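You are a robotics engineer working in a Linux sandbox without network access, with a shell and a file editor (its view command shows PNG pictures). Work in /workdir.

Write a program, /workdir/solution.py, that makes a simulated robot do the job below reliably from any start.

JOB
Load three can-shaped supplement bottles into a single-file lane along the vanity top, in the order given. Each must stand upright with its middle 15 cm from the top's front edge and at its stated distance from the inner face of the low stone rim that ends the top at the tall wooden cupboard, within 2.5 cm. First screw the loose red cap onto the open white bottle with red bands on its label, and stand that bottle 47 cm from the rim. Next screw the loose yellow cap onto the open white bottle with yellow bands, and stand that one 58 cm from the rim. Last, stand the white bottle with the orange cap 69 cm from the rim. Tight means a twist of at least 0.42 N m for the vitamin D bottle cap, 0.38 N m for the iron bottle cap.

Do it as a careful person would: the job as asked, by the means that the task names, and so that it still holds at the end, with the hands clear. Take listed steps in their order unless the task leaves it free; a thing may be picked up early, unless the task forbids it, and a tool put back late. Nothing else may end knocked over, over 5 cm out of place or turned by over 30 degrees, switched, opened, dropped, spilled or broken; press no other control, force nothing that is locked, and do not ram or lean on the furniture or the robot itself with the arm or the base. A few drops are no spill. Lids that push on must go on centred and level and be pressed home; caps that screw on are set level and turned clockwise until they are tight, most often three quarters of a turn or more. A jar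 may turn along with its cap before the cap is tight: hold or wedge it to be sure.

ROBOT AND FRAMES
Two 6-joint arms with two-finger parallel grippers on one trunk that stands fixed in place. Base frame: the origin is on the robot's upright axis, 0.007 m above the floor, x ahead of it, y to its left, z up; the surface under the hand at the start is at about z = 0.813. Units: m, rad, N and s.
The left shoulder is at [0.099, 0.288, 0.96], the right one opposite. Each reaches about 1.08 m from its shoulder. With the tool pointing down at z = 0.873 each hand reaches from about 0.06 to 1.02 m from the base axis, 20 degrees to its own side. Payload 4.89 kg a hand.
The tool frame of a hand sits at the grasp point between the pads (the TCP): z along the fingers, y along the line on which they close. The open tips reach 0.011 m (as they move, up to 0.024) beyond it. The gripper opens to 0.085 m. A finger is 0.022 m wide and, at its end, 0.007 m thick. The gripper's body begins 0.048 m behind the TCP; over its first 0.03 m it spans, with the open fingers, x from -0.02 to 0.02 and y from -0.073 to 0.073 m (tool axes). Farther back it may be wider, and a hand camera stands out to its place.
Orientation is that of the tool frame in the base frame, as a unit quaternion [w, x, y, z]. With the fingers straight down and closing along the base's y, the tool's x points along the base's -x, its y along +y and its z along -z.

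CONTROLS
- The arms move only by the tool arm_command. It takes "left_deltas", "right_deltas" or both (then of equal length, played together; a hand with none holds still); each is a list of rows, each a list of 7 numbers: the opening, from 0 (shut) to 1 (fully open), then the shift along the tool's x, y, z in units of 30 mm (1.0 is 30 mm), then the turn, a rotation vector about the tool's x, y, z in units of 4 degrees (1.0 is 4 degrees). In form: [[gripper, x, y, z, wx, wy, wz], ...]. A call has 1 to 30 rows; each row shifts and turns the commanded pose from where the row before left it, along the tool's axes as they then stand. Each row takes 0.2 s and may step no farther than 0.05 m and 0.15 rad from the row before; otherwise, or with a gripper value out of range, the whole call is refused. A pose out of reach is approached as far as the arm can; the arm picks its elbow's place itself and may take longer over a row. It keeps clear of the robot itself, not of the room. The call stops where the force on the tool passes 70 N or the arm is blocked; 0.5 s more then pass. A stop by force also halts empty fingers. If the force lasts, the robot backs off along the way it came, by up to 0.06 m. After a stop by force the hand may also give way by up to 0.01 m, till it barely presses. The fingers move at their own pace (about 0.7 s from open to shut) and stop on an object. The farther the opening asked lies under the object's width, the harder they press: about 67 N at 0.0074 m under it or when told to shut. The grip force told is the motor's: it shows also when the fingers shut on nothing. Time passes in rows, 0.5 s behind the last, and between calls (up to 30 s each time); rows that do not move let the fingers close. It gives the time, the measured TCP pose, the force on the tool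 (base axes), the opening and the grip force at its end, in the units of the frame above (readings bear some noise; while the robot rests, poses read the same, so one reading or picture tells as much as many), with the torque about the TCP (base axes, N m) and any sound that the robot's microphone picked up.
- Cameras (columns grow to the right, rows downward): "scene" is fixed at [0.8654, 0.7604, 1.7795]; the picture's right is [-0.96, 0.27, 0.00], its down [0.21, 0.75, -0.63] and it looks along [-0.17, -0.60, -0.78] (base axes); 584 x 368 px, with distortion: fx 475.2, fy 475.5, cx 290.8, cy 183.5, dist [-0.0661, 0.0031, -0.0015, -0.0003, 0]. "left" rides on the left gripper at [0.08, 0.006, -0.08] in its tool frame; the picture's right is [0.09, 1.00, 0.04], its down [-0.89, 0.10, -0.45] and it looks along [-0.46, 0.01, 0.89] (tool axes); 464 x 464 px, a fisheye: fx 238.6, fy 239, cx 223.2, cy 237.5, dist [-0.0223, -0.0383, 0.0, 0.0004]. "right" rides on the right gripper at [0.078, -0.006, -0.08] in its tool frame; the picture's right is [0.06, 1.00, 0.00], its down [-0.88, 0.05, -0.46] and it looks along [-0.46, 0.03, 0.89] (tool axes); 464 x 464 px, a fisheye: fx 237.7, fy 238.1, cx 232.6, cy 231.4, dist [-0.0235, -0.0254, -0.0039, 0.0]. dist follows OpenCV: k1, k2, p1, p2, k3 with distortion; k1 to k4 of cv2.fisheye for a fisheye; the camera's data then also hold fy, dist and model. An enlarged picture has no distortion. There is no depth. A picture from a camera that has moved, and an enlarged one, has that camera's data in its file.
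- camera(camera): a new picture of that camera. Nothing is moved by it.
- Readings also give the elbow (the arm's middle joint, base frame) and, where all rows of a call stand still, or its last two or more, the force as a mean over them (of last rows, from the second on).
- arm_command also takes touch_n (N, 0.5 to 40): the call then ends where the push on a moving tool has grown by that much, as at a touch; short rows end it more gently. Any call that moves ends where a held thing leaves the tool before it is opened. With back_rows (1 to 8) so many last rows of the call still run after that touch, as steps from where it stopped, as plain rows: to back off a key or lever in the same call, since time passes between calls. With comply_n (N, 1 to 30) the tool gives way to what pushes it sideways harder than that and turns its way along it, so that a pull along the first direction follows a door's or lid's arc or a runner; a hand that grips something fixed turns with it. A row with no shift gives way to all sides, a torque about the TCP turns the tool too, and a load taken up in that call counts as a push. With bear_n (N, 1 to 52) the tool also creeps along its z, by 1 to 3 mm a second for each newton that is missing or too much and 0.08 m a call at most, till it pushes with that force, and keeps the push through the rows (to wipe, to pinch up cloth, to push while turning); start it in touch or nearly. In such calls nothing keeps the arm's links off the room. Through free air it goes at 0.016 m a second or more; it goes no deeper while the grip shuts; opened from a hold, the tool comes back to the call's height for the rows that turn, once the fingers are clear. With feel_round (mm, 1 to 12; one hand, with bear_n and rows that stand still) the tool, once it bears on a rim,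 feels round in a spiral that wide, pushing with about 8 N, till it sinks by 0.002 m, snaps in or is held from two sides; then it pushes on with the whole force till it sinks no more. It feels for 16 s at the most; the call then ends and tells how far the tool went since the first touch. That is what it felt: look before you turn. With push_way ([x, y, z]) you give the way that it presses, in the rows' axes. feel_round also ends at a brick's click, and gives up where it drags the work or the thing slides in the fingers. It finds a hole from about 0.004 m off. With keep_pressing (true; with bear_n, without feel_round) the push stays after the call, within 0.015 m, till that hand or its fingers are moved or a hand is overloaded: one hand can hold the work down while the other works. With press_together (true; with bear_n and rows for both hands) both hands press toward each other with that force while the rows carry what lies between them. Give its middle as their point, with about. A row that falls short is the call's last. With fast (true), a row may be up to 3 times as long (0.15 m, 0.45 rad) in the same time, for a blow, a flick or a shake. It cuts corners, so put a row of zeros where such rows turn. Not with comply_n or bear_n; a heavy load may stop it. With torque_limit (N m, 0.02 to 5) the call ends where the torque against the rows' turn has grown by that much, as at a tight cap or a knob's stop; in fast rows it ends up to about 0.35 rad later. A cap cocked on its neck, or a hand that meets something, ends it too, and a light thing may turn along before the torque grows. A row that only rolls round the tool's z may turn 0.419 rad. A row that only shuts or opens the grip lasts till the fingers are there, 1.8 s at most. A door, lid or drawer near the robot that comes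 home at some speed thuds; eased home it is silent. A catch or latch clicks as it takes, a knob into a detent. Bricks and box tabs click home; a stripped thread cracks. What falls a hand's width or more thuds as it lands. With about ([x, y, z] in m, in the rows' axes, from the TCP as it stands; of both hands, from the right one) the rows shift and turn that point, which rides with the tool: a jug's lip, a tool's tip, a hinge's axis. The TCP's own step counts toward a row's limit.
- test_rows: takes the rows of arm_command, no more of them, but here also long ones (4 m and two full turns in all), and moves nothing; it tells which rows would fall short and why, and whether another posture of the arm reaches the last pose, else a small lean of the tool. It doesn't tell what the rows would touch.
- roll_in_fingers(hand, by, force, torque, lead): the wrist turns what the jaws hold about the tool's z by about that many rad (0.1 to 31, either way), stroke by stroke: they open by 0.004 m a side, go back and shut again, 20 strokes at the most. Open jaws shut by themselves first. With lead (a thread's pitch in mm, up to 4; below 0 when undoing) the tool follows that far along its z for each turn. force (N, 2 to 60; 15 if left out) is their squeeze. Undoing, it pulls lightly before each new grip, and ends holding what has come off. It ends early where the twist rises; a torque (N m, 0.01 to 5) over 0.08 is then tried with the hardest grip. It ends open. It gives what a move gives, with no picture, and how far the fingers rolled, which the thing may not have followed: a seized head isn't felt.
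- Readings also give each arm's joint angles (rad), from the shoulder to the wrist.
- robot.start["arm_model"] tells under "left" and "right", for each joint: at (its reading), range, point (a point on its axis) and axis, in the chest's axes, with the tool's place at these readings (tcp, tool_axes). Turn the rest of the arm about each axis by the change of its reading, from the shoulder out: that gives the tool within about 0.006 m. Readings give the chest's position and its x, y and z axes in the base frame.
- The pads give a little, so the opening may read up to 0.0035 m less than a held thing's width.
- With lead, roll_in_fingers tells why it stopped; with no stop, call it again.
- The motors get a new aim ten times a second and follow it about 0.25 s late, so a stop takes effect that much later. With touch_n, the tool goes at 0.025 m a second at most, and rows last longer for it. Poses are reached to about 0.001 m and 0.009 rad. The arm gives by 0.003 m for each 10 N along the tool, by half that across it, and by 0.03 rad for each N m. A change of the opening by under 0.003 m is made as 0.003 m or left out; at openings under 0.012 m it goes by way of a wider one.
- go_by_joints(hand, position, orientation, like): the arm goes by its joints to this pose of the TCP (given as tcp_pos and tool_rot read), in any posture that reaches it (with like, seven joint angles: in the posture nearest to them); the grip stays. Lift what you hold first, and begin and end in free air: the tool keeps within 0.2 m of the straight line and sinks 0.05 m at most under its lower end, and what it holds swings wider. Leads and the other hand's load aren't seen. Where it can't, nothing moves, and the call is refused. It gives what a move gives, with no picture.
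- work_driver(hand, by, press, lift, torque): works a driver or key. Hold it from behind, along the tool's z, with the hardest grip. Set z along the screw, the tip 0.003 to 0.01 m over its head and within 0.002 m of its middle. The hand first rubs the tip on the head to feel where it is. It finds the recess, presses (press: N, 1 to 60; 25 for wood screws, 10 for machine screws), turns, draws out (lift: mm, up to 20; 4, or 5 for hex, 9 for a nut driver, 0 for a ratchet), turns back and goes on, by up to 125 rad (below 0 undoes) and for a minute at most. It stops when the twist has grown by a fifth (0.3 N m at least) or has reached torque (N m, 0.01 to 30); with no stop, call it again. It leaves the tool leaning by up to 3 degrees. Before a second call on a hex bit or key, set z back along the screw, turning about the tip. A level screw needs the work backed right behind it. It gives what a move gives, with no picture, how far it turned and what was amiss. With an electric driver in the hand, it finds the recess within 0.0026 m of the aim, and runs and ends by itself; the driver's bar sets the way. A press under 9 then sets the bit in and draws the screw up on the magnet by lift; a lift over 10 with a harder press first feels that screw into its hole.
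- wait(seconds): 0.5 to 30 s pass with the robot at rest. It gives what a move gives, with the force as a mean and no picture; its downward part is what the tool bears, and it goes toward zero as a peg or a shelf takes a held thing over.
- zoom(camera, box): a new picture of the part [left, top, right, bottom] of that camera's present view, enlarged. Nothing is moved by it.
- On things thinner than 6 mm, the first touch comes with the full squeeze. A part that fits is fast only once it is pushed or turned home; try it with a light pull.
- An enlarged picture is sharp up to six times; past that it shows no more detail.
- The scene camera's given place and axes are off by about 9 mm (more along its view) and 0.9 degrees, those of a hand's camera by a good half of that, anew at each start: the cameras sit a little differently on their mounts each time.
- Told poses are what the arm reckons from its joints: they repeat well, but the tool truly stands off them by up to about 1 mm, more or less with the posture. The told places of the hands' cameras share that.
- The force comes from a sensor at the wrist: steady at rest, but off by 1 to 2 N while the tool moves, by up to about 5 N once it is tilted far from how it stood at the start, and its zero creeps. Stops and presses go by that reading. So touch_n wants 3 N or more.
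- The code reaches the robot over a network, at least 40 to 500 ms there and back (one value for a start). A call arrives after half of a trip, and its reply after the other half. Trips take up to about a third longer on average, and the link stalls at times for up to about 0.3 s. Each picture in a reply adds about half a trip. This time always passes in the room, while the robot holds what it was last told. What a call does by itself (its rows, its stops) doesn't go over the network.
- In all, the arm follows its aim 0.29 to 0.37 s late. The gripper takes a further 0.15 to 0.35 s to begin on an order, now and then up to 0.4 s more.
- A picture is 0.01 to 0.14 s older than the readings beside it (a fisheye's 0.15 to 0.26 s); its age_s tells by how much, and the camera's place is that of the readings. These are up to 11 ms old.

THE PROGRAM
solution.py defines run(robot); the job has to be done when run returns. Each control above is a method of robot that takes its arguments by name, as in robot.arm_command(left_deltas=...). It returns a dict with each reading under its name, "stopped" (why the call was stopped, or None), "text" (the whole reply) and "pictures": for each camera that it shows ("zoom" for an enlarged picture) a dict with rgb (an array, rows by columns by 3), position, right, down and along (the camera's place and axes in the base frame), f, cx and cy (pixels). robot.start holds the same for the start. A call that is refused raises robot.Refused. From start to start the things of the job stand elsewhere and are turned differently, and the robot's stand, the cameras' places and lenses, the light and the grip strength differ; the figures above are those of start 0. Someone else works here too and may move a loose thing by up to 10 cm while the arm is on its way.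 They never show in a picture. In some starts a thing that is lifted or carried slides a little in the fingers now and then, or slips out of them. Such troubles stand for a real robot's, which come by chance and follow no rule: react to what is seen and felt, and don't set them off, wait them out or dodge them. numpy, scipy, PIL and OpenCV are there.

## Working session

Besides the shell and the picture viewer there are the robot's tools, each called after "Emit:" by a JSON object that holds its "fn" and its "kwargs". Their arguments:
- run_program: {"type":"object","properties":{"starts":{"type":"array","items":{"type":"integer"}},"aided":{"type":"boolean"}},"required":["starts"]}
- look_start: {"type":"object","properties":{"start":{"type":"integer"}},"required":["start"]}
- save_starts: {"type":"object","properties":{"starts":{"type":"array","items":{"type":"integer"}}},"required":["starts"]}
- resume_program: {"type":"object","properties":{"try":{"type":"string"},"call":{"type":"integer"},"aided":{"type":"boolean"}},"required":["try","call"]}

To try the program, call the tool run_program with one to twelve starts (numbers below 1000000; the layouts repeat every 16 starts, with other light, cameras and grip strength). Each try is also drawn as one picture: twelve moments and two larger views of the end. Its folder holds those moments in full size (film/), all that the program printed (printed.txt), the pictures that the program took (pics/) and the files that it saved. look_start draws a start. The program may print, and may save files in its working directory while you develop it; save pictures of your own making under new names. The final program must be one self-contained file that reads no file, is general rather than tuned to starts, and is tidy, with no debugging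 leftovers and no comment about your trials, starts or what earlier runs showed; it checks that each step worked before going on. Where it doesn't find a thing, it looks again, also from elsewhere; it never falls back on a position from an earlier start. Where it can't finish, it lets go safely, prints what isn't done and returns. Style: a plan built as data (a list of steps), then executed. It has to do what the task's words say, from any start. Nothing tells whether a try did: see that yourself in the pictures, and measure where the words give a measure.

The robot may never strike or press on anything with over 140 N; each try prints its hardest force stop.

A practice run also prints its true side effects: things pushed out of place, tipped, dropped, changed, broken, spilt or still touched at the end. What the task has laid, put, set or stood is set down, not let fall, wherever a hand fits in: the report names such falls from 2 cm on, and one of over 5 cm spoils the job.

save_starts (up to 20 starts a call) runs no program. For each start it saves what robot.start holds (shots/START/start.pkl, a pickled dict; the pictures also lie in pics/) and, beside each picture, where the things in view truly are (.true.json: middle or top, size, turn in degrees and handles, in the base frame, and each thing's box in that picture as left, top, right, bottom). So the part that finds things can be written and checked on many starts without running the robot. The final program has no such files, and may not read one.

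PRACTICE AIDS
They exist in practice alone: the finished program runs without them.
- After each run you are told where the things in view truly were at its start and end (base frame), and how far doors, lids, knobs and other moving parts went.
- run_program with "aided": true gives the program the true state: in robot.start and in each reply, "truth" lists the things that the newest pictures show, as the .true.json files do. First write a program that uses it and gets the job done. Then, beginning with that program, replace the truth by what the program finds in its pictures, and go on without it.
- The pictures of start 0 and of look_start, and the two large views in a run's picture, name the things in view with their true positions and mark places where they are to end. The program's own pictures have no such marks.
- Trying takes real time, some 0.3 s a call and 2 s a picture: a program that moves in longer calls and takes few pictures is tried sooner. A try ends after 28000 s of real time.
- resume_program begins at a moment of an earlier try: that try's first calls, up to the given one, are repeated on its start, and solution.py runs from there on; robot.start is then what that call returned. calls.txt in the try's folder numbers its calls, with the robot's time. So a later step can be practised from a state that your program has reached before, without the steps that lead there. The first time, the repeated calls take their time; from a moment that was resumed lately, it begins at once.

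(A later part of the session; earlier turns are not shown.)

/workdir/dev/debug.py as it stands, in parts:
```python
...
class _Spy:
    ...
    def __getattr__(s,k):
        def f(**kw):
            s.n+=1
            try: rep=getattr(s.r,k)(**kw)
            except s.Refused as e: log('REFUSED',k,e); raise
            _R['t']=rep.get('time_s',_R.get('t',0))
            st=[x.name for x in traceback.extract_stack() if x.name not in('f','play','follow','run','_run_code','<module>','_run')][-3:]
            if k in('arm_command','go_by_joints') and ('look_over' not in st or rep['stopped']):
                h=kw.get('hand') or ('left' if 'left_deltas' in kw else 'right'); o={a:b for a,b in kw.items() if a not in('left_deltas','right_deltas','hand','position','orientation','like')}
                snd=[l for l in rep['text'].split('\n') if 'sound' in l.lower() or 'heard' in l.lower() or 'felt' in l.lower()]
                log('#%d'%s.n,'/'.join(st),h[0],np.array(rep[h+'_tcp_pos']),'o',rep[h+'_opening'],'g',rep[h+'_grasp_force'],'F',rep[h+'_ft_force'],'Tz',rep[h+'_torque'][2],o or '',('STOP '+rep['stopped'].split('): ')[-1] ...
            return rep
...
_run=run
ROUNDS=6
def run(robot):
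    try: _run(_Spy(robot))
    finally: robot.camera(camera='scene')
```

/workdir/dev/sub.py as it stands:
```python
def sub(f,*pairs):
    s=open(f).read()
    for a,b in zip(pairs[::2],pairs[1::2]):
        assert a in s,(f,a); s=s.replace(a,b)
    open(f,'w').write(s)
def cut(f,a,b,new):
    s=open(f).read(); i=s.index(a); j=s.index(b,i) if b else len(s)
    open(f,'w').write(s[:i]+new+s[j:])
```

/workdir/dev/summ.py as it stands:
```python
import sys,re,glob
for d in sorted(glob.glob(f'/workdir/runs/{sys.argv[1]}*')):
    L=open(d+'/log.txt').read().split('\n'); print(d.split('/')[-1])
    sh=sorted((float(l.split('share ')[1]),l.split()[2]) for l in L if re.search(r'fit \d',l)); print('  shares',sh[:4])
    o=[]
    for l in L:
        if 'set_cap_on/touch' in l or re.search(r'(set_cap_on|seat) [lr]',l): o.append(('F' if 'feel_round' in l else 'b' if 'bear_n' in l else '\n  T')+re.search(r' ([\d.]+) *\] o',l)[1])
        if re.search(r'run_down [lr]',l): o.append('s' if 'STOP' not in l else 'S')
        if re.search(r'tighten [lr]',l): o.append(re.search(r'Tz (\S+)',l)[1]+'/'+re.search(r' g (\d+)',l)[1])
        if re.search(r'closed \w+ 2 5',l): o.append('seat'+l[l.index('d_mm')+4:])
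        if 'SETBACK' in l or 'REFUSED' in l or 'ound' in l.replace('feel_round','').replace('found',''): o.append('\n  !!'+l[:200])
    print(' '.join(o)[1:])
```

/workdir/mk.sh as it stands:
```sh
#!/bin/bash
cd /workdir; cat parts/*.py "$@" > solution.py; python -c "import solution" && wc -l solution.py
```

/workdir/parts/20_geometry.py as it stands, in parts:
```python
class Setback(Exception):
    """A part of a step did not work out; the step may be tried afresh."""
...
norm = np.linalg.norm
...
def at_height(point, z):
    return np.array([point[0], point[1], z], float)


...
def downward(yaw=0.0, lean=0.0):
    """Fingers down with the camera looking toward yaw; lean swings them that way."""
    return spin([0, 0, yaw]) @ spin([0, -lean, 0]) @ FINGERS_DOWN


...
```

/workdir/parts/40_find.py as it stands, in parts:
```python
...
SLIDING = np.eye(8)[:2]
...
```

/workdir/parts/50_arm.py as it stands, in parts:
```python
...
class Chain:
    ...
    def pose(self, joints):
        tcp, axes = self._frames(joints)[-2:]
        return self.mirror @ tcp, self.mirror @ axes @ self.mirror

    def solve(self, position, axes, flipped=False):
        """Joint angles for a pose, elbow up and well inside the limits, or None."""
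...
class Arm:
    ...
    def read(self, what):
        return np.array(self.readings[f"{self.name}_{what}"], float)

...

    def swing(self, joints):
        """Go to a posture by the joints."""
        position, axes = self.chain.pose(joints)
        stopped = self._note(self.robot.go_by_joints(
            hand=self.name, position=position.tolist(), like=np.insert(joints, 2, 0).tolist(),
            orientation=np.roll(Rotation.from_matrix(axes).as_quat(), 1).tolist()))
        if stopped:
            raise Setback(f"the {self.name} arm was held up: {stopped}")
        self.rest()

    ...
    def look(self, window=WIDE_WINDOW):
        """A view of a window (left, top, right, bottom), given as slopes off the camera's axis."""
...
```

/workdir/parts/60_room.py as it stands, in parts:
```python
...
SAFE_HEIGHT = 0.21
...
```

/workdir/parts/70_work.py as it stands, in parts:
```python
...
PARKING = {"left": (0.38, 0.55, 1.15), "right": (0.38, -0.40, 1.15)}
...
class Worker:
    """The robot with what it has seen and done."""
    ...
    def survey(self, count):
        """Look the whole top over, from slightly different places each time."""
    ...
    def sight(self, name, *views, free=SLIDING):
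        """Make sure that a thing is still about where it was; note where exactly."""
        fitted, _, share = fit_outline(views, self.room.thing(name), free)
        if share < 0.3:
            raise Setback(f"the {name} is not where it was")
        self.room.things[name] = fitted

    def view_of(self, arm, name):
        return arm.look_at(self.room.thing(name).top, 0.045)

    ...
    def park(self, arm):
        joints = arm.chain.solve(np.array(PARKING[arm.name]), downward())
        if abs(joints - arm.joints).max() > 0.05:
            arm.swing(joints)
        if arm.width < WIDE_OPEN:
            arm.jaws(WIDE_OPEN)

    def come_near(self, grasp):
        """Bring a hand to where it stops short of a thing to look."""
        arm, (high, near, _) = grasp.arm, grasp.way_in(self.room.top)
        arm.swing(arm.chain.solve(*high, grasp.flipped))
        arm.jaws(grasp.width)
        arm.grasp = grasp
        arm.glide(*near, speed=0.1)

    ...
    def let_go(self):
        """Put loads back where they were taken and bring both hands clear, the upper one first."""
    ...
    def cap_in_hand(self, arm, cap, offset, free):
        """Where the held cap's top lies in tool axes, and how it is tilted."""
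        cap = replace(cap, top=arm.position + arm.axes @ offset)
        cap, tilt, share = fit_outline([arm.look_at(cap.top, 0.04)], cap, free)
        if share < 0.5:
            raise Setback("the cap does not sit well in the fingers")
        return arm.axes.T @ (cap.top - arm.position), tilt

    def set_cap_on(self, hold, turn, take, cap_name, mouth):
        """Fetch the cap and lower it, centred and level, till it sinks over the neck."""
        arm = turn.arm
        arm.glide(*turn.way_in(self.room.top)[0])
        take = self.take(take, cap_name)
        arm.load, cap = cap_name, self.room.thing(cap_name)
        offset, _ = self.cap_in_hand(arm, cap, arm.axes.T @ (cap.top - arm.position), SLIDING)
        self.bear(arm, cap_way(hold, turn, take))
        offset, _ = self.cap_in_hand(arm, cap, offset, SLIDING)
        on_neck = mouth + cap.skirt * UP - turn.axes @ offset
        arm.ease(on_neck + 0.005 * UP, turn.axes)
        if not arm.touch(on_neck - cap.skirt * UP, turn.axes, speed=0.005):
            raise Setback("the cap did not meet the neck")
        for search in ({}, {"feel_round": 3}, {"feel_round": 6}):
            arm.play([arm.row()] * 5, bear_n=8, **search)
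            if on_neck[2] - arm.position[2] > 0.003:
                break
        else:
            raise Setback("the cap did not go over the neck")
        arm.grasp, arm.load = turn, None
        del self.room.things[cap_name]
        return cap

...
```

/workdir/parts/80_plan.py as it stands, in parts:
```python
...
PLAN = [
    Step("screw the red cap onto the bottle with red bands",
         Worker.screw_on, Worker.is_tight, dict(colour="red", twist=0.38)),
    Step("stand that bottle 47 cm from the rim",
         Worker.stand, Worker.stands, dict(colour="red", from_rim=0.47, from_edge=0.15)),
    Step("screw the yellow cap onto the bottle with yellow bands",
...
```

```bash
cd /workdir && python - <<'E'
exec(open('dev/sub.py').read())
sub('parts/70_work.py','''        offset, _ = self.cap_in_hand(arm, cap, offset, SLIDING)
''','''        slid, _ = self.cap_in_hand(arm, cap, offset, SLIDING)
        offset = slid if norm(slid - offset) > 0.0015 else offset
''')
open('parts/70_work.py','a').write('''
    def inspect(self):
        """Look at each bottle once more from above, and take the hands away."""
        left, right = self.arms
        self.park(left)
        for name, thing in list(self.room.things.items()):
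            lookout = at_height(thing.top + 0.04 * self.room.inward, self.room.top + SAFE_HEIGHT)
            right.swing(lookout, downward())
            self.sight(name, self.view_of(right, name))
        self.park(right)
''')
sub('parts/70_work.py','''        joints = arm.chain.solve(np.array(PARKING[arm.name]), downward())
        if abs(joints - arm.joints).max() > 0.05:
            arm.swing(joints)
''','''        arm.swing(np.array(PARKING[arm.name]), downward())
''','arm.swing(arm.chain.solve(*high, grasp.flipped))','arm.swing(*high, grasp.flipped)')
sub('parts/50_arm.py','''    def swing(self, joints):
        """Go to a posture by the joints."""
        position, axes = self.chain.pose(joints)
''','''    def swing(self, position, axes, flipped=False):
        """Go to a pose in free air by the joints."""
        joints = self.chain.solve(position, axes, flipped)
        if joints is None:
            raise Setback(f"the {self.name} hand does not reach that far")
        if abs(joints - self.joints).max() < 0.02:
            return
''')
cut('parts/80_plan.py','def run(robot):',None,'''def undone_steps(worker):
    return [step for step in PLAN if not step.check(worker, **step.given)]


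def run(robot):
    """Look, do what does not hold yet and check it; after a setback, begin again with a look."""
    worker, undone = Worker(robot), list(PLAN)
    for count in range(ROUNDS):
        try:
            worker.let_go()
            worker.survey(count)
            undone = undone_steps(worker)
            while undone:
                undone[0].work(worker, **undone[0].given)
                print(f"Done: {undone.pop(0).what}.")
            worker.inspect()
            undone = undone_steps(worker)
            if not undone:
                print("All three bottles stand capped in the lane.")
                return
        except (Setback, robot.Refused) as trouble:
            print(f"Setback: {trouble}.")
    try:
        worker.let_go()
    except (Setback, robot.Refused) as trouble:
        print(f"The hands are not clear: {trouble}.")
    for step in undone:
        print(f"Not done: {step.what}.")
''')
sub('dev/debug.py',"ROUNDS=6","ROUNDS=3","'_run_code',","'_run_code','_run_module_as_main',")
E
./mk.sh dev/debug.py
```

```text
1488 solution.py
```

Emit:
{"fn": "run_program", "kwargs": {"starts": [3,4,6,7,8,15]}}

```text
start 3: the program ran to its end; ended at 661 s after 333 calls; force stops 0; side effects: none; picture: runs/012_start3/film.png
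truly, at the start (base frame, m): iron bottle middle [0.586, 0.219, 0.853], turned -108.0 degrees; middle of the vanity top top [0.812, 0.187, 0.813], turned -85.0 degrees; vitamin D bottle middle [0.562, 0.352, 0.857], turned -3.0 degrees; vitamin C bottle middle [0.949, 0.019, 0.85], turned -81.0 degrees; cough syrup cap middle [0.532, -0.22, 0.901], turned -164.0 degrees; vitamin D bottle cap middle [0.686, 0.319, 0.819], turned -78.0 degrees; antacid flip lid middle [0.584, -0.257, 0.934], turned to -0.0 degrees (shut 0.0, open 165.0); antacid bottle cap middle [0.584, -0.257, 0.926], turned -115.0 degrees; print key middle [0.771, 0.407, 0.857], slid to -0.0 (shut 0.0, open 0.002); cough syrup bottle middle [0.532, -0.22, 0.86], turned -164.0 degrees; iron bottle cap middle [0.698, 0.192, 0.819], turned -37.0 degrees; next name key middle [0.774, 0.441, 0.857], slid to -0.0 (shut 0.0, open 0.002); antacid bottle middle [0.584, -0.257, 0.871], turned -115.0 degrees; printer power key middle [0.776, 0.475, 0.857], slid to -0.0 (shut 0.0, open 0.002); digital thermometer middle [0.774, 0.187, 0.819], turned -65.0 degrees; label printer middle [0.828, 0.419, 0.835], turned -94.0 degrees
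truly, at the end (base frame, m): iron bottle middle [0.645, -0.139, 0.853], turned -107.0 degrees; middle of the vanity top top [0.812, 0.187, 0.813], turned -85.0 degrees; vitamin D bottle middle [0.636, -0.03, 0.857], turned -3.0 degrees; vitamin C bottle middle [0.625, 0.079, 0.85], turned -96.0 degrees; antacid flip lid middle [0.584, -0.257, 0.934], turned to -0.0 degrees (shut 0.0, open 165.0); antacid bottle cap middle [0.584, -0.257, 0.926], turned -115.0 degrees; cream carton scrap middle [0.572, -0.351, 0.878], turned 12.0 degrees; caplet blister middle [0.564, -0.358, 0.867], turned -76.0 degrees; cough syrup cap middle [0.532, -0.22, 0.901], turned -164.0 degrees; cold sore gel tube middle [0.589, -0.417, 0.855], turned 10.0 degrees; antacid bottle middle [0.584, -0.257, 0.871], turned -115.0 degrees; softgel blister middle [0.598, -0.492, 0.853], turned -86.0 degrees; cough syrup bottle middle [0.532, -0.22, 0.86], turned -164.0 degrees; cold tablet packet middle [0.642, -0.453, 0.876], turned -80.0 degrees; medicine organizer case middle [0.63, -0.416, 0.863], turned -79.0 degrees; cold tablet packet middle [0.646, -0.455, 0.87], turned -80.0 degrees
truly, parts that move: antacid flip lid turns from 0 (shut) to 165 (open) degrees: -0 at the start, -0 to -0 on the way, -0 at the end; print key slides from 0 (shut) to 2 (open) mm: -0 at the start, -0 to -0 on the way, -0 at the end; next name key slides from 0 (shut) to 2 (open) mm: -0 at the start, -0 to -0 on the way, -0 at the end; printer power key slides from 0 (shut) to 2 (open) mm: -0 at the start, -0 to -0 on the way, -0 at the end; thermometer key slides from 0 (shut) to 2 (open) mm: -0 at the start, -0 to -0 on the way, -0 at the end; tape cover turns from 0 (shut) to 115 (open) degrees: -0 at the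 start, -0 to -0 on the way, -0 at the end; green carton flap turns from 0 (shut) to 95 (open) degrees: 62 at the start, 62 to 62 on the way, 62 at the end; Monday lid turns from 0 (shut) to 125 (open) degrees: -0 at the start, -0 to -0 on the way, -0 at the end
Done: screw the red cap onto the bottle with red bands.
Done: stand that bottle 47 cm from the rim.
Done: screw the yellow cap onto the bottle with yellow bands.
Done: stand that bottle 58 cm from the rim.
Done: stand the bottle with the orange cap 69 cm from the rim.
All three bottles stand capped in the lane.

start 4: the program ran to its end; ended at 761 s after 354 calls; force stops 0; side effects: none; picture: runs/012_start4/film.png
truly, at the start (base frame, m): 
truly, at the end (base frame, m): iron bottle middle [0.615, -0.285, 0.87], turned -96.0 degrees; middle of the vanity top top [0.843, 0.001, 0.83], turned -97.0 degrees; vitamin D bottle middle [0.627, -0.174, 0.874], turned -122.0 degrees; vitamin C bottle middle [0.642, -0.066, 0.867], turned -47.0 degrees; antacid flip lid middle [0.536, -0.39, 0.95], turned to -0.0 degrees (shut 0.0, open 165.0); antacid bottle cap middle [0.536, -0.39, 0.943], turned -154.0 degrees; cough syrup cap middle [0.498, -0.338, 0.918], turned -175.0 degrees; cream carton scrap middle [0.5, -0.478, 0.895], turned 1.0 degrees; caplet blister middle [0.491, -0.483, 0.884], turned -88.0 degrees; antacid bottle middle [0.536, -0.39, 0.888], turned -154.0 degrees; cough syrup bottle middle [0.498, -0.338, 0.877], turned -175.0 degrees; cotton swab middle [0.485, -0.547, 0.869], turned -91.0 degrees; cold sore gel tube middle [0.504, -0.546, 0.873], turned -2.0 degrees; iron bottle cap middle [0.615, -0.285, 0.906], turned -89.0 degrees; medicine organizer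 case middle [0.544, -0.553, 0.88], turned -91.0 degrees; saline packet middle [0.603, -0.492, 0.884], turned 90.0 degrees
truly, parts that move: antacid flip lid turns from 0 (shut) to 165 (open) degrees: -0 at the start, -0 to -0 on the way, -0 at the end; scale tare button slides from 0 (shut) to 2 (open) mm: -0 at the start, -0 to -0 on the way, -0 at the end; print key slides from 0 (shut) to 2 (open) mm: -0 at the start, -0 to -0 on the way, -0 at the end; next name key slides from 0 (shut) to 2 (open) mm: -0 at the start, -0 to -0 on the way, -0 at the end; printer power key slides from 0 (shut) to 2 (open) mm: -0 at the start, -0 to -0 on the way, -0 at the end; thermometer key slides from 0 (shut) to 2 (open) mm: -0 at the start, -0 to -0 on the way, -0 at the end; tape cover turns from 0 (shut) to 115 (open) degrees: -0 at the start, -0 to -0 on the way, -0 at the end; Monday lid turns from 0 (shut) to 125 (open) degrees: -0 at the start, -0 to -0 on the way, -0 at the end
Done: screw the red cap onto the bottle with red bands.
Done: stand that bottle 47 cm from the rim.
Done: screw the yellow cap onto the bottle with yellow bands.
Done: stand that bottle 58 cm from the rim.
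Done: stand the bottle with the orange cap 69 cm from the rim.
All three bottles stand capped in the lane.

start 6: the program ran to its end; ended at 823 s after 360 calls; force stops 0; side effects: none; picture: runs/012_start6/film.png
truly, at the start (base frame, m): 
truly, at the end (base frame, m): iron bottle middle [0.683, -0.275, 0.86], turned -83.0 degrees; middle of the vanity top top [0.886, 0.033, 0.82], turned -91.0 degrees; vitamin D bottle middle [0.687, -0.165, 0.864], turned -179.0 degrees; vitamin C bottle middle [0.69, -0.054, 0.858], turned -62.0 degrees; cough syrup cap middle [0.564, -0.344, 0.909], turned -115.0 degrees; antacid flip lid middle [0.621, -0.386, 0.941], turned to -0.0 degrees (shut 0.0, open 165.0); antacid bottle cap middle [0.621, -0.386, 0.934], turned -82.0 degrees; cream carton scrap middle [0.589, -0.477, 0.886], turned 6.0 degrees; caplet blister middle [0.588, -0.476, 0.882], turned -88.0 degrees; cough syrup bottle middle [0.564, -0.344, 0.867], turned -115.0 degrees; caplet blister middle [0.581, -0.482, 0.875], turned -82.0 degrees; caplet blister middle [0.591, -0.475, 0.868], turned -75.0 degrees; antacid bottle middle [0.621, -0.386, 0.879], turned -82.0 degrees; cold sore gel tube middle [0.6, -0.544, 0.863], turned 4.0 degrees; iron bottle cap middle [0.683, -0.275, 0.897], turned -52.0 degrees; medicine organizer case middle [0.641, -0.547, 0.871], turned -85.0 degrees
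truly, parts that move: antacid flip lid turns from 0 (shut) to 165 (open) degrees: -0 at the start, -0 to -0 on the way, -0 at the end; printer power key slides from 0 (shut) to 2 (open) mm: -0 at the start, -0 to -0 on the way, -0 at the end; next name key slides from 0 (shut) to 2 (open) mm: -0 at the start, -0 to -0 on the way, -0 at the end; scale tare button slides from 0 (shut) to 2 (open) mm: -0 at the start, -0 to -0 on the way, -0 at the end; print key slides from 0 (shut) to 2 (open) mm: -0 at the start, -0 to -0 on the way, -0 at the end; thermometer key slides from 0 (shut) to 2 (open) mm: -0 at the start, -0 to -0 on the way, -0 at the end; tape cover turns from 0 (shut) to 115 (open) degrees: -0 at the start, -0 to -0 on the way, -0 at the end; Monday lid turns from 0 (shut) to 125 (open) degrees: -0 at the start, -0 to -0 on the way, -0 at the end
Done: screw the red cap onto the bottle with red bands.
Done: stand that bottle 47 cm from the rim.
Done: screw the yellow cap onto the bottle with yellow bands.
Done: stand that bottle 58 cm from the rim.
Done: stand the bottle with the orange cap 69 cm from the rim.
All three bottles stand capped in the lane.

start 7: the program ran to its end; ended at 858 s after 374 calls; force stops 0; side effects: none; picture: runs/012_start7/film.png
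truly, at the start (base frame, m): iron bottle middle [0.632, 0.184, 0.859], turned 133.0 degrees; middle of the vanity top top [0.841, 0.145, 0.819], turned -88.0 degrees; vitamin D bottle middle [0.643, 0.422, 0.863], turned 59.0 degrees; vitamin C bottle middle [0.952, -0.039, 0.857], turned -90.0 degrees; printer power key middle [0.79, 0.384, 0.864], slid to -0.0 (shut 0.0, open 0.002); next name key middle [0.811, 0.357, 0.864], slid to -0.0 (shut 0.0, open 0.002); vitamin D bottle cap middle [0.721, 0.28, 0.826], turned -43.0 degrees; tumbler middle [0.79, 0.615, 0.865], turned -55.0 degrees; print key middle [0.832, 0.331, 0.864], slid to -0.0 (shut 0.0, open 0.002); cough syrup cap middle [0.543, -0.245, 0.908], turned -93.0 degrees; label printer middle [0.866, 0.378, 0.841], turned -52.0 degrees; tape cover middle [0.888, 0.418, 0.863], turned to -0.0 degrees (shut 0.0, open 115.0); antacid flip lid middle [0.579, -0.298, 0.94], turned to -0.0 degrees (shut 0.0, open 165.0); antacid bottle cap middle [0.579, -0.298, 0.933], turned -125.0 degrees; cough syrup bottle middle [0.543, -0.245, 0.866], turned -93.0 degrees; iron bottle cap middle [0.719, 0.159, 0.826], turned -132.0 degrees
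truly, at the end (base frame, m): iron bottle middle [0.655, -0.171, 0.859], turned 132.0 degrees; middle of the vanity top top [0.841, 0.145, 0.819], turned -88.0 degrees; vitamin D bottle middle [0.654, -0.062, 0.863], turned 58.0 degrees; vitamin C bottle middle [0.648, 0.049, 0.857], turned -91.0 degrees; antacid flip lid middle [0.579, -0.298, 0.94], turned to -0.0 degrees (shut 0.0, open 165.0); antacid bottle cap middle [0.579, -0.298, 0.933], turned -125.0 degrees; cream carton scrap middle [0.571, -0.379, 0.885], turned 9.0 degrees; cough syrup cap middle [0.543, -0.245, 0.908], turned -93.0 degrees; caplet blister middle [0.563, -0.385, 0.873], turned -79.0 degrees; cold sore gel tube middle [0.585, -0.447, 0.862], turned 7.0 degrees; antacid bottle middle [0.579, -0.298, 0.878], turned -125.0 degrees; cough syrup bottle middle [0.543, -0.245, 0.866], turned -93.0 degrees; softgel blister middle [0.589, -0.521, 0.86], turned -89.0 degrees; cold tablet packet middle [0.636, -0.485, 0.883], turned -83.0 degrees; medicine organizer case middle [0.626, -0.447, 0.87], turned -82.0 degrees; spare organizer case lid middle [0.621, -0.441, 0.853], turned to -0.0 degrees (shut 0.0, open 180.0)
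truly, parts that move: printer power key slides from 0 (shut) to 2 (open) mm: -0 at the start, -0 to -0 on the way, -0 at the end; next name key slides from 0 (shut) to 2 (open) mm: -0 at the start, -0 to -0 on the way, -0 at the end; print key slides from 0 (shut) to 2 (open) mm: -0 at the start, -0 to -0 on the way, -0 at the end; tape cover turns from 0 (shut) to 115 (open) degrees: -0 at the start, -0 to -0 on the way, -0 at the end; antacid flip lid turns from 0 (shut) to 165 (open) degrees: -0 at the start, -0 to -0 on the way, -0 at the end; thermometer key slides from 0 (shut) to 2 (open) mm: -0 at the start, -0 to -0 on the way, -0 at the end; scale tare button slides from 0 (shut) to 2 (open) mm: -0 at the start, -0 to -0 on the way, -0 at the end; Monday lid turns from 0 (shut) to 125 (open) degrees: -0 at the start, -0 to -0 on the way, -0 at the end
Done: screw the red cap onto the bottle with red bands.
Done: stand that bottle 47 cm from the rim.
Done: screw the yellow cap onto the bottle with yellow bands.
Done: stand that bottle 58 cm from the rim.
Done: stand the bottle with the orange cap 69 cm from the rim.
All three bottles stand capped in the lane.

start 8: the program ran to its end; ended at 791 s after 371 calls; force stops 0; side effects: none; picture: runs/012_start8/film.png
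truly, at the start (base frame, m): iron bottle middle [0.602, 0.36, 0.853], turned 24.0 degrees; middle of the vanity top top [0.828, 0.109, 0.813], turned -90.0 degrees; vitamin D bottle middle [0.512, 0.457, 0.857], turned 62.0 degrees; vitamin C bottle middle [0.931, -0.076, 0.851], turned -78.0 degrees; cough syrup cap middle [0.515, -0.271, 0.902], turned -162.0 degrees; antacid flip lid middle [0.559, -0.323, 0.934], turned to -0.0 degrees (shut 0.0, open 165.0); antacid bottle cap middle [0.559, -0.323, 0.927], turned -96.0 degrees; cough syrup bottle middle [0.515, -0.271, 0.86], turned -162.0 degrees; printer power key middle [0.792, 0.335, 0.858], slid to -0.0 (shut 0.0, open 0.002); vitamin D bottle cap middle [0.716, 0.246, 0.82], turned -65.0 degrees; antacid bottle middle [0.559, -0.323, 0.872], turned -96.0 degrees; next name key middle [0.819, 0.314, 0.858], slid to -0.0 (shut 0.0, open 0.002); print key middle [0.846, 0.293, 0.858], slid to -0.0 (shut 0.0, open 0.002); cream carton scrap middle [0.54, -0.405, 0.879], turned 7.0 degrees; label printer middle [0.867, 0.347, 0.835], turned -38.0 degrees; caplet blister middle [0.539, -0.404, 0.875], turned -87.0 degrees
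truly, at the end (base frame, m): iron bottle middle [0.631, -0.2, 0.853], turned 23.0 degrees; middle of the vanity top top [0.828, 0.109, 0.813], turned -90.0 degrees; vitamin D bottle middle [0.632, -0.09, 0.857], turned 62.0 degrees; vitamin C bottle middle [0.635, 0.02, 0.851], turned -78.0 degrees; antacid flip lid middle [0.559, -0.323, 0.934], turned to -0.0 degrees (shut 0.0, open 165.0); antacid bottle cap middle [0.559, -0.323, 0.927], turned -96.0 degrees; cough syrup cap middle [0.515, -0.271, 0.902], turned -162.0 degrees; cream carton scrap middle [0.54, -0.405, 0.879], turned 7.0 degrees; caplet blister middle [0.539, -0.404, 0.875], turned -87.0 degrees; caplet blister middle [0.532, -0.411, 0.867], turned -81.0 degrees; cotton swab middle [0.533, -0.475, 0.852], turned -84.0 degrees; antacid bottle middle [0.559, -0.323, 0.872], turned -96.0 degrees; cold sore gel tube middle [0.552, -0.472, 0.856], turned 5.0 degrees; cough syrup bottle middle [0.515, -0.271, 0.86], turned -162.0 degrees; cold tablet packet middle [0.601, -0.513, 0.877], turned -85.0 degrees; medicine organizer case middle [0.593, -0.475, 0.864], turned -84.0 degrees
truly, parts that move: antacid flip lid turns from 0 (shut) to 165 (open) degrees: -0 at the start, -0 to -0 on the way, -0 at the end; printer power key slides from 0 (shut) to 2 (open) mm: -0 at the start, -0 to -0 on the way, -0 at the end; next name key slides from 0 (shut) to 2 (open) mm: -0 at the start, -0 to -0 on the way, -0 at the end; print key slides from 0 (shut) to 2 (open) mm: -0 at the start, -0 to -0 on the way, -0 at the end; tape cover turns from 0 (shut) to 115 (open) degrees: -0 at the start, -0 to -0 on the way, -0 at the end; thermometer key slides from 0 (shut) to 2 (open) mm: -0 at the start, -0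 to -0 on the way, -0 at the end; Monday lid turns from 0 (shut) to 125 (open) degrees: -0 at the start, -0 to -0 on the way, -0 at the end; Tuesday lid turns from 0 (shut) to 125 (open) degrees: -0 at the start, -0 to -0 on the way, -0 at the end
Done: screw the red cap onto the bottle with red bands.
Done: stand that bottle 47 cm from the rim.
Done: screw the yellow cap onto the bottle with yellow bands.
Done: stand that bottle 58 cm from the rim.
Done: stand the bottle with the orange cap 69 cm from the rim.
All three bottles stand capped in the lane.

start 15: the program ran to its end; ended at 708 s after 343 calls; force stops 0; side effects: none; picture: runs/012_start15/film.png
truly, at the start (base frame, m): iron bottle middle [0.544, 0.254, 0.863], turned 79.0 degrees; middle of the vanity top top [0.862, 0.055, 0.823], turned -90.0 degrees; vitamin D bottle middle [0.739, 0.0, 0.867], turned -133.0 degrees; vitamin C bottle middle [0.976, -0.112, 0.861], turned -82.0 degrees; antacid flip lid middle [0.608, -0.379, 0.944], turned to -0.0 degrees (shut 0.0, open 165.0); antacid bottle cap middle [0.608, -0.379, 0.937], turned -91.0 degrees; cough syrup cap middle [0.551, -0.341, 0.912], turned -176.0 degrees; antacid bottle middle [0.608, -0.379, 0.882], turned -91.0 degrees; cough syrup bottle middle [0.551, -0.341, 0.87], turned -176.0 degrees; cream carton scrap middle [0.579, -0.462, 0.889], turned 8.0 degrees; saline packet middle [0.683, -0.463, 0.877], turned 97.0 degrees; caplet blister middle [0.581, -0.46, 0.87], turned -74.0 degrees; caplet blister middle [0.582, -0.458, 0.863], turned -97.0 degrees; saline packet middle [0.684, -0.473, 0.87], turned 97.0 degrees; saline packet middle [0.684, -0.47, 0.868], turned 96.0 degrees; swab tub lid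 middle [0.794, -0.422, 0.871], turned -66.0 degrees
truly, at the end (base frame, m): iron bottle middle [0.668, -0.259, 0.863], turned 74.0 degrees; middle of the vanity top top [0.862, 0.055, 0.823], turned -90.0 degrees; vitamin D bottle middle [0.669, -0.148, 0.867], turned -139.0 degrees; vitamin C bottle middle [0.669, -0.039, 0.861], turned -83.0 degrees; cough syrup cap middle [0.551, -0.341, 0.912], turned -176.0 degrees; antacid flip lid middle [0.608, -0.379, 0.944], turned to -0.0 degrees (shut 0.0, open 165.0); antacid bottle cap middle [0.608, -0.379, 0.937], turned -91.0 degrees; cream carton scrap middle [0.579, -0.462, 0.889], turned 8.0 degrees; caplet blister middle [0.571, -0.468, 0.877], turned -81.0 degrees; cough syrup bottle middle [0.551, -0.341, 0.87], turned -176.0 degrees; antacid bottle middle [0.608, -0.379, 0.882], turned -91.0 degrees; cold sore gel tube middle [0.591, -0.529, 0.866], turned 5.0 degrees; medicine organizer case middle [0.632, -0.531, 0.874], turned -84.0 degrees; spare organizer case lid middle [0.627, -0.525, 0.857], turned to -0.0 degrees (shut 0.0, open 180.0); iron bottle cap middle [0.668, -0.259, 0.9], turned -100.0 degrees; cold tablet packet middle [0.641, -0.569, 0.887], turned -85.0 degrees
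truly, parts that move: antacid flip lid turns from 0 (shut) to 165 (open) degrees: -0 at the start, -0 to -0 on the way, -0 at the end; scale tare button slides from 0 (shut) to 2 (open) mm: -0 at the start, -0 to -0 on the way, -0 at the end; printer power key slides from 0 (shut) to 2 (open) mm: -0 at the start, -0 to -0 on the way, -0 at the end; next name key slides from 0 (shut) to 2 (open) mm: -0 at the start, -0 to -0 on the way, -0 at the end; print key slides from 0 (shut) to 2 (open) mm: -0 at the start, -0 to -0 on the way, -0 at the end; tape cover turns from 0 (shut) to 115 (open) degrees: -0 at the start, -0 to -0 on the way, -0 at the end; thermometer key slides from 0 (shut) to 2 (open) mm: -0 at the start, -0 to -0 on the way, -0 at the end; green carton flap turns from 0 (shut) to 95 (open) degrees: 62 at the start, 62 to 62 on the way, 62 at the end
Done: screw the red cap onto the bottle with red bands.
Done: stand that bottle 47 cm from the rim.
Done: screw the yellow cap onto the bottle with yellow bands.
Done: stand that bottle 58 cm from the rim.
Done: stand the bottle with the orange cap 69 cm from the rim.
All three bottles stand capped in the lane.
```

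```bash
cd /workdir; ls runs | tail -1; python dev/summ.py 012
```

```text
012_start8
012_start15
  shares [(0.56, '20'), (0.66, '14'), (0.75, '1'), (0.84, '7')]
  T0.9269 b0.9269 F0.9213 s s s S 0.09/41 0.07/41 0.44/41 0.51/41 0.65/41 seat [-0.1  1.1 -0.3] r 0.0219 tilt 0.2 share 0.9 
  T0.9284 b0.9283 s s s s s S 0.06/40 0.06/40 0.47/41 0.6/41 0.69/41 seat [ 1.6  0.8 -0.4] r 0.0241 tilt 0.3 share 1.0
012_start3
  shares [(0.76, '24'), (0.89, '8'), (0.94, '7'), (0.95, '4')]
  T0.917 b0.9167 F0.9111 s s s S 0.5/55 0.5/55 0.65/54 seat [ 0.2  0.1 -0.2] r 0.0218 tilt 3.3 share 0.89 
  T0.9184 b0.9183 s s s S 0.47/61 0.61/61 0.61/61 0.74/61 seat [ 0.  -0.1 -0.8] r 0.024 tilt 1.5 share 1.0
012_start4
  shares [(0.44, '17'), (0.53, '16'), (0.74, '7'), (0.79, '27')]
  T0.9345 b0.9303 s s s S 0.06/48 0.11/49 0.58/48 0.69/48 seat [-0.6 -0.3 -0.5] r 0.0214 tilt 1.8 share 0.97 
  T0.9417 b0.9415 F0.9358 s s s S 0.17/48 0.56/48 0.67/48 seat [0.3 1.2 0.7] r 0.0239 tilt 2.5 share 0.87
012_start6
  shares [(0.47, '14'), (0.47, '17'), (0.5, '1'), (0.59, '13')]
  T0.9241 b0.9185 s s s S 0.07/78 0.05/77 0.06/77 0.06/78 0.05/78 0.41/77 0.45/78 0.47/77 0.57/78 seat [-0.  -0.8 -0. ] r 0.0218 tilt 0.6 share 0.95 
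  T0.9321 b0.9262 s s s S 0.05/77 0.34/78 0.57/78 0.69/78 seat [ 0.3 -0.4  0.1] r 0.024 tilt 0.3 share 0.98
012_start7
  shares [(0.39, '14'), (0.42, '1'), (0.45, '20'), (0.56, '17')]
  T0.9243 b0.9241 F0.9184 s s s S 0.21/58 0.2/58 0.22/58 0.28/57 0.52/58 0.65/58 seat [ 0.2 -0.3  0.4] r 0.0217 tilt 1.1 share 0.94 
  T0.9247 b0.9246 s s s S 0.23/58 0.21/57 0.23/57 0.22/58 0.58/58 0.58/59 0.77/58 seat [ 0.3 -0.3  0.3] r 0.0239 tilt 0.6 share 0.99
012_start8
  shares [(0.39, '17'), (0.54, '1'), (0.56, '14'), (0.58, '10')]
  T0.9114 b0.9113 s s s S 0.42/91 0.48/91 0.64/91 seat [ 0.4 -0.4 -0.3] r 0.0218 tilt 2.2 share 0.89 
  T0.9181 b0.918 s s s S 0.42/93 0.57/93 0.67/93 seat [ 0.4 -0.1  0.2] r 0.0241 tilt 2.4 share 0.89
```

```bash
cd /workdir && ls && cat mk.sh && wc -l parts/* && cat parts/10_head.py parts/20_geometry.py parts/30_views.py
```

```text
dev
log.txt
mk.sh
parts
pics
runs
shots
solution.py
start0
view
#!/bin/bash
cd /workdir; cat parts/*.py "$@" > solution.py; python -c "import solution" && wc -l solution.py
   19 parts/10_head.py
   70 parts/20_geometry.py
  203 parts/30_views.py
  253 parts/40_find.py
  232 parts/50_arm.py
  250 parts/60_room.py
  353 parts/70_work.py
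   56 parts/80_plan.py
 1436 total
"""Cap two supplement bottles and stand three in a lane along the vanity top.

The hand cameras survey the top and are calibrated against its marbling. One
hand then steadies an open bottle from the side while the other sets its cap
on, screws it to a measured twist and carries the bottle to the lane.
Units are m, rad, N and s, in the base frame.
"""
import copy
import itertools
from dataclasses import dataclass, field, replace
from functools import cached_property

import cv2
import numpy as np
from scipy import ndimage
from scipy.optimize import least_squares
from scipy.spatial import cKDTree
from scipy.spatial.transform import Rotation


class Setback(Exception):
    """A part of a step did not work out; the step may be tried afresh."""


# ---------------------------------------------------------------- geometry

UP = np.array([0.0, 0.0, 1.0])
MIRROR = np.diag([1.0, -1.0, 1.0])
FINGERS_DOWN = np.diag([-1.0, 1.0, -1.0])
rad = np.radians
norm = np.linalg.norm


def spin(vector):
    return Rotation.from_rotvec(vector).as_matrix()


def spin_between(first, second):
    """Rotation vector, in the axes of the first, that leads to the second."""
    return Rotation.from_matrix(first.T @ second).as_rotvec()


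def heading(angle):
    return np.stack([np.cos(angle), np.sin(angle), np.zeros_like(angle, float)], -1)


def bearing(vector):
    return float(np.arctan2(vector[1], vector[0]))


def wrap(angle):
    return (angle + np.pi) % (2 * np.pi) - np.pi


def at_height(point, z):
    return np.array([point[0], point[1], z], float)


def apart(first, second):
    """Level distance between two points."""
    return float(np.hypot(first[0] - second[0], first[1] - second[1]))


def downward(yaw=0.0, lean=0.0):
    """Fingers down with the camera looking toward yaw; lean swings them that way."""
    return spin([0, 0, yaw]) @ spin([0, -lean, 0]) @ FINGERS_DOWN


def pointing(azimuth, lean):
    """Fingers swung from straight down toward azimuth, with the camera on top."""
    return downward(azimuth + np.pi, -lean)


class Grid:
    """Square cells over a level rectangle; arrays on it are indexed [x, y]."""

    def __init__(self, low, high, cell):
        self.low, self.cell = np.array(low[:2], float), cell
        axes = [np.arange(low[k], high[k], cell) for k in (0, 1)]
        self.xy = np.stack(np.meshgrid(*axes, indexing="ij"), -1)
        self.shape = self.xy.shape[:2]

    def place(self, index):
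        return self.low + self.cell * np.asarray(index)

    def index(self, points):
        index = np.round((np.asarray(points)[..., :2] - self.low) / self.cell).astype(int)
        return tuple(np.clip(index, 0, np.array(self.shape) - 1).T)


# ---------------------------------------------------------------- pictures

@dataclass
class Mount:
    """How a hand camera truly sits, against its told place, in its own axes."""
    shift: np.ndarray = field(default_factory=lambda: np.zeros(3))
    turn: np.ndarray = field(default_factory=lambda: np.eye(3))


class View:
    """An enlarged, hence undistorted, picture of a hand camera."""

    def __init__(self, picture, mount, hand=None):
        self.rgb = np.ascontiguousarray(picture["rgb"], np.float32)
        self.mount, self.hand = mount, hand
        self.told_eye = np.array(picture["position"], float)
        self.told_axes = np.stack([picture[k] for k in ("right", "down", "along")], 1)
        self.lens = np.array([[picture["f"], 0, picture["cx"]],
                              [0, picture.get("fy", picture["f"]), picture["cy"]],
                              [0, 0, 1]])
        self.clear = np.ones(self.rgb.shape[:2], np.uint8)

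    @property
    def eye(self):
        return self.told_eye + self.told_axes @ self.mount.shift

    @property
    def matrix(self):
        return self.lens @ (self.told_axes @ self.mount.turn).T

    def pixels(self, points):
        scaled = (np.asarray(points) - self.eye) @ self.matrix.T
        return scaled[..., :2] / np.maximum(scaled[..., 2:], 1e-4)

    def rays(self, pixels):
        pixels = np.asarray(pixels, float)
        full = np.concatenate([pixels, np.ones_like(pixels[..., :1])], -1)
        rays = full @ np.linalg.inv(self.matrix).T
        return rays / norm(rays, axis=-1, keepdims=True)

    def on_level(self, pixels, z):
        rays = self.rays(pixels)
        return self.eye + rays * (z - self.eye[2]) / np.minimum(rays[..., 2:], -1e-3)

    def mask_fingers(self, slack):
        """Mark what the hand's own fingers cover as not showing the room."""
        position, axes, opening = self.hand
        half, tip = opening / 2, tip_reach(opening)
        blocks = ((0.011, half, half + 0.014, tip - 0.04, tip),
                  (0.02, half - 0.01, half + 0.035, -0.06, tip - 0.038))
        self.clear[:] = 1
        for side, (wide, inner, outer, back, front) in itertools.product((-1, 1), blocks):
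            corners = itertools.product((-wide - slack, wide + slack),
                                        (side * (inner - slack), side * (outer + slack)),
                                        (back, front + slack))
            outline = self.pixels(position + np.array(list(corners)) @ axes.T)
            outline = cv2.convexHull(np.clip(outline, -2e4, 2e4).astype(np.int32))
            cv2.fillConvexPoly(self.clear, outline, 0)

    def sample(self, image, points):
        """The image's values at points of the room, and which of them are in view."""
        pixels = self.pixels(points).astype(np.float32)
        shape = pixels.shape[:-1]
        pixels = np.clip(pixels, -9, 9999).reshape(-1, shape[-1], 2)
        values = cv2.remap(image, pixels, None, cv2.INTER_LINEAR, borderMode=cv2.BORDER_REPLICATE)
        seen = cv2.remap(self.clear, pixels, None, cv2.INTER_NEAREST)
        return values.reshape(shape + image.shape[2:]), seen.reshape(shape) > 0

    def flatten(self, image, grid, z):
        """The image as laid on a grid at height z, and which cells are in view."""
        corner = at_height(grid.low, z) - self.eye
        warp = self.matrix @ np.stack([[0, grid.cell, 0], [grid.cell, 0, 0], corner], 1)
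        size, inverse = grid.shape[::-1], cv2.WARP_INVERSE_MAP
        flat = cv2.warpPerspective(image, warp, size, flags=inverse | cv2.INTER_LINEAR,
                                   borderMode=cv2.BORDER_REPLICATE)
        seen = cv2.warpPerspective(self.clear, warp, size, flags=inverse | cv2.INTER_NEAREST)
        return flat, seen > 0

    @cached_property
    def grey(self):
        """Brightness, mostly from blue, which shows the marbling best and clips last."""
        return self.rgb @ np.float32([0.15, 0.25, 0.6])

    @cached_property
    def soft(self):
        return blur(self.grey, 0.9)

    @cached_property
    def tint(self):
        """Colours in proportion to that of the stone top."""
        bright = self.rgb[self.grey >= np.percentile(self.grey, 50)]
        return self.rgb / np.maximum(np.median(bright, axis=0), 1)

    @cached_property
    def pale(self):
        """High on stone and white plastic, low on warm colours and in a dark mouth."""
        red, _, blue = np.moveaxis(blur(self.tint, 0.9), -1, 0)
        return 90 * (blue + 0.1) / (red + 0.1) + 75 * blue


def blur(image, sigma):
    return cv2.GaussianBlur(image, (0, 0), sigma)


def texture(image, fine, coarse, floor):
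    """Band-passed image with its local contrast evened out."""
    band = blur(image, fine) - blur(image, coarse)
    return band / np.sqrt(blur(band * band, coarse) + floor ** 2)


def densest(values, width):
    """The middle of the tightest cluster among the values."""
    values = np.sort(values)
    ends = np.searchsorted(values, values + width)
    first = np.argmax(ends - np.arange(len(values)))
    return float(np.median(values[first:ends[first]]))


def rough_top_height(views):
    """The height at which most features that two views share lie."""
    sift, matcher = cv2.SIFT_create(800), cv2.BFMatcher()
    features = []
    for view in views:
        image = np.clip(128 + 55 * texture(view.grey, 1.0, 12, 3), 0, 255).astype(np.uint8)
        keys, codes = sift.detectAndCompute(image, view.clear)
        if len(keys) > 10:
            features.append((view.eye, view.rays([key.pt for key in keys]), codes))
    heights = []
    for (eye_a, rays_a, codes_a), (eye_b, rays_b, codes_b) in itertools.combinations(features, 2):
        if not 0.05 < norm(eye_a - eye_b) < 0.35:
            continue
        for best, second in matcher.knnMatch(codes_a, codes_b, k=2):
            if best.distance < 0.8 * second.distance:
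                a, b = rays_a[best.queryIdx], rays_b[best.trainIdx]
                far = np.linalg.lstsq(np.stack([a, -b], 1), eye_b - eye_a, rcond=None)[0]
                point = eye_a + far[0] * a
                if norm(point - eye_b - far[1] * b) < 0.02 and 0.15 < eye_a[2] - point[2] < 0.7:
                    heights.append(point[2])
    if len(heights) < 20:
        raise Setback("the vanity top was not seen")
    return densest(heights, 0.025)


def shared_patches(views, z, leeway):
    """Pixel pairs that show the same patch of the level z in two views."""
    eyes = np.array([view.eye for view in views])
    grid = Grid(eyes.min(0) - 0.35, eyes.max(0) + 0.35, 0.0015)
    half, reach = 16, int(leeway / grid.cell)
    flats = []
    for view in views:
        flat, seen = view.flatten(view.grey, grid, z)
        whole = ndimage.minimum_filter(seen, 2 * half + 1, mode="constant")
        flats.append((view, np.pad(texture(flat, 1.0, 5, 1.5) * seen, reach), whole))
    pairs = []
    for (view_a, flat_a, whole_a), (view_b, flat_b, whole_b) in itertools.combinations(flats, 2):
        found = []
        for i, j in 22 * np.argwhere((whole_a & whole_b)[::22, ::22]):
            u, v = i + reach - half, j + reach - half
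            size = 2 * half + 1
            around = flat_b[u - reach:u + size + reach, v - reach:v + size + reach]
            match = cv2.matchTemplate(around, flat_a[u:u + size, v:v + size], cv2.TM_CCOEFF_NORMED)
            p, q = np.unravel_index(match.argmax(), match.shape)
            if match[p, q] < 0.55 or min(p, q) == 0 or max(p, q) == 2 * reach:
                continue
            m = match[p - 1:p + 2, q - 1:q + 2]
            mixed = (m[2, 2] + m[0, 0] - m[2, 0] - m[0, 2]) / 4
            curve = -np.array([[m[2, 1] + m[0, 1] - 2 * m[1, 1], mixed],
                               [mixed, m[1, 2] + m[1, 0] - 2 * m[1, 1]]])
            if np.linalg.eigvalsh(curve)[0] > 0.04:
                fraction = np.linalg.solve(curve, [m[2, 1] - m[0, 1], m[1, 2] - m[1, 0]]) / 2
                there = np.array([i + p - reach, j + q - reach]) + fraction
                found.append([at_height(grid.place([i, j]), z), at_height(grid.place(there), z)])
        if len(found) >= 3:
            found = np.array(found)
            pairs.append((view_a, view_a.pixels(found[:, 0]), view_b, view_b.pixels(found[:, 1])))
    return pairs


def calibrate(views, mounts):
    """Set the mounts so that all views agree on the top's marbling; give its height."""
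    spread = np.tile([0.005, 0.005, 0.01, 0.01, 0.01, 0.01], len(mounts))

    def misfit(unknowns, pairs):
        for mount, own in zip(mounts, unknowns[1:].reshape(-1, 6)):
            mount.shift, mount.turn = own[:3], spin(own[3:])
        gaps = [(a.on_level(in_a, unknowns[0]) - b.on_level(in_b, unknowns[0]))[:, :2].ravel()
                for a, in_a, b, in_b in pairs]
        return np.concatenate(gaps + [0.001 * unknowns[1:] / spread]) * 1000

    unknowns = np.r_[rough_top_height(views), np.zeros(len(spread))]
    for leeway, scales in ((0.03, (8, 3, 1)), (0.006, (0.6,))):
        pairs = shared_patches(views, unknowns[0], leeway)
        if len(pairs) < 6:
            raise Setback("the views of the top do not match one another")
        for scale in scales:
            unknowns = least_squares(misfit, unknowns, args=(pairs,), loss="cauchy",
                                     f_scale=scale, x_scale=0.005, max_nfev=40).x
        misfit(unknowns, pairs)
    for view in views:
        view.mask_fingers(0.003)
    return float(unknowns[0])
```

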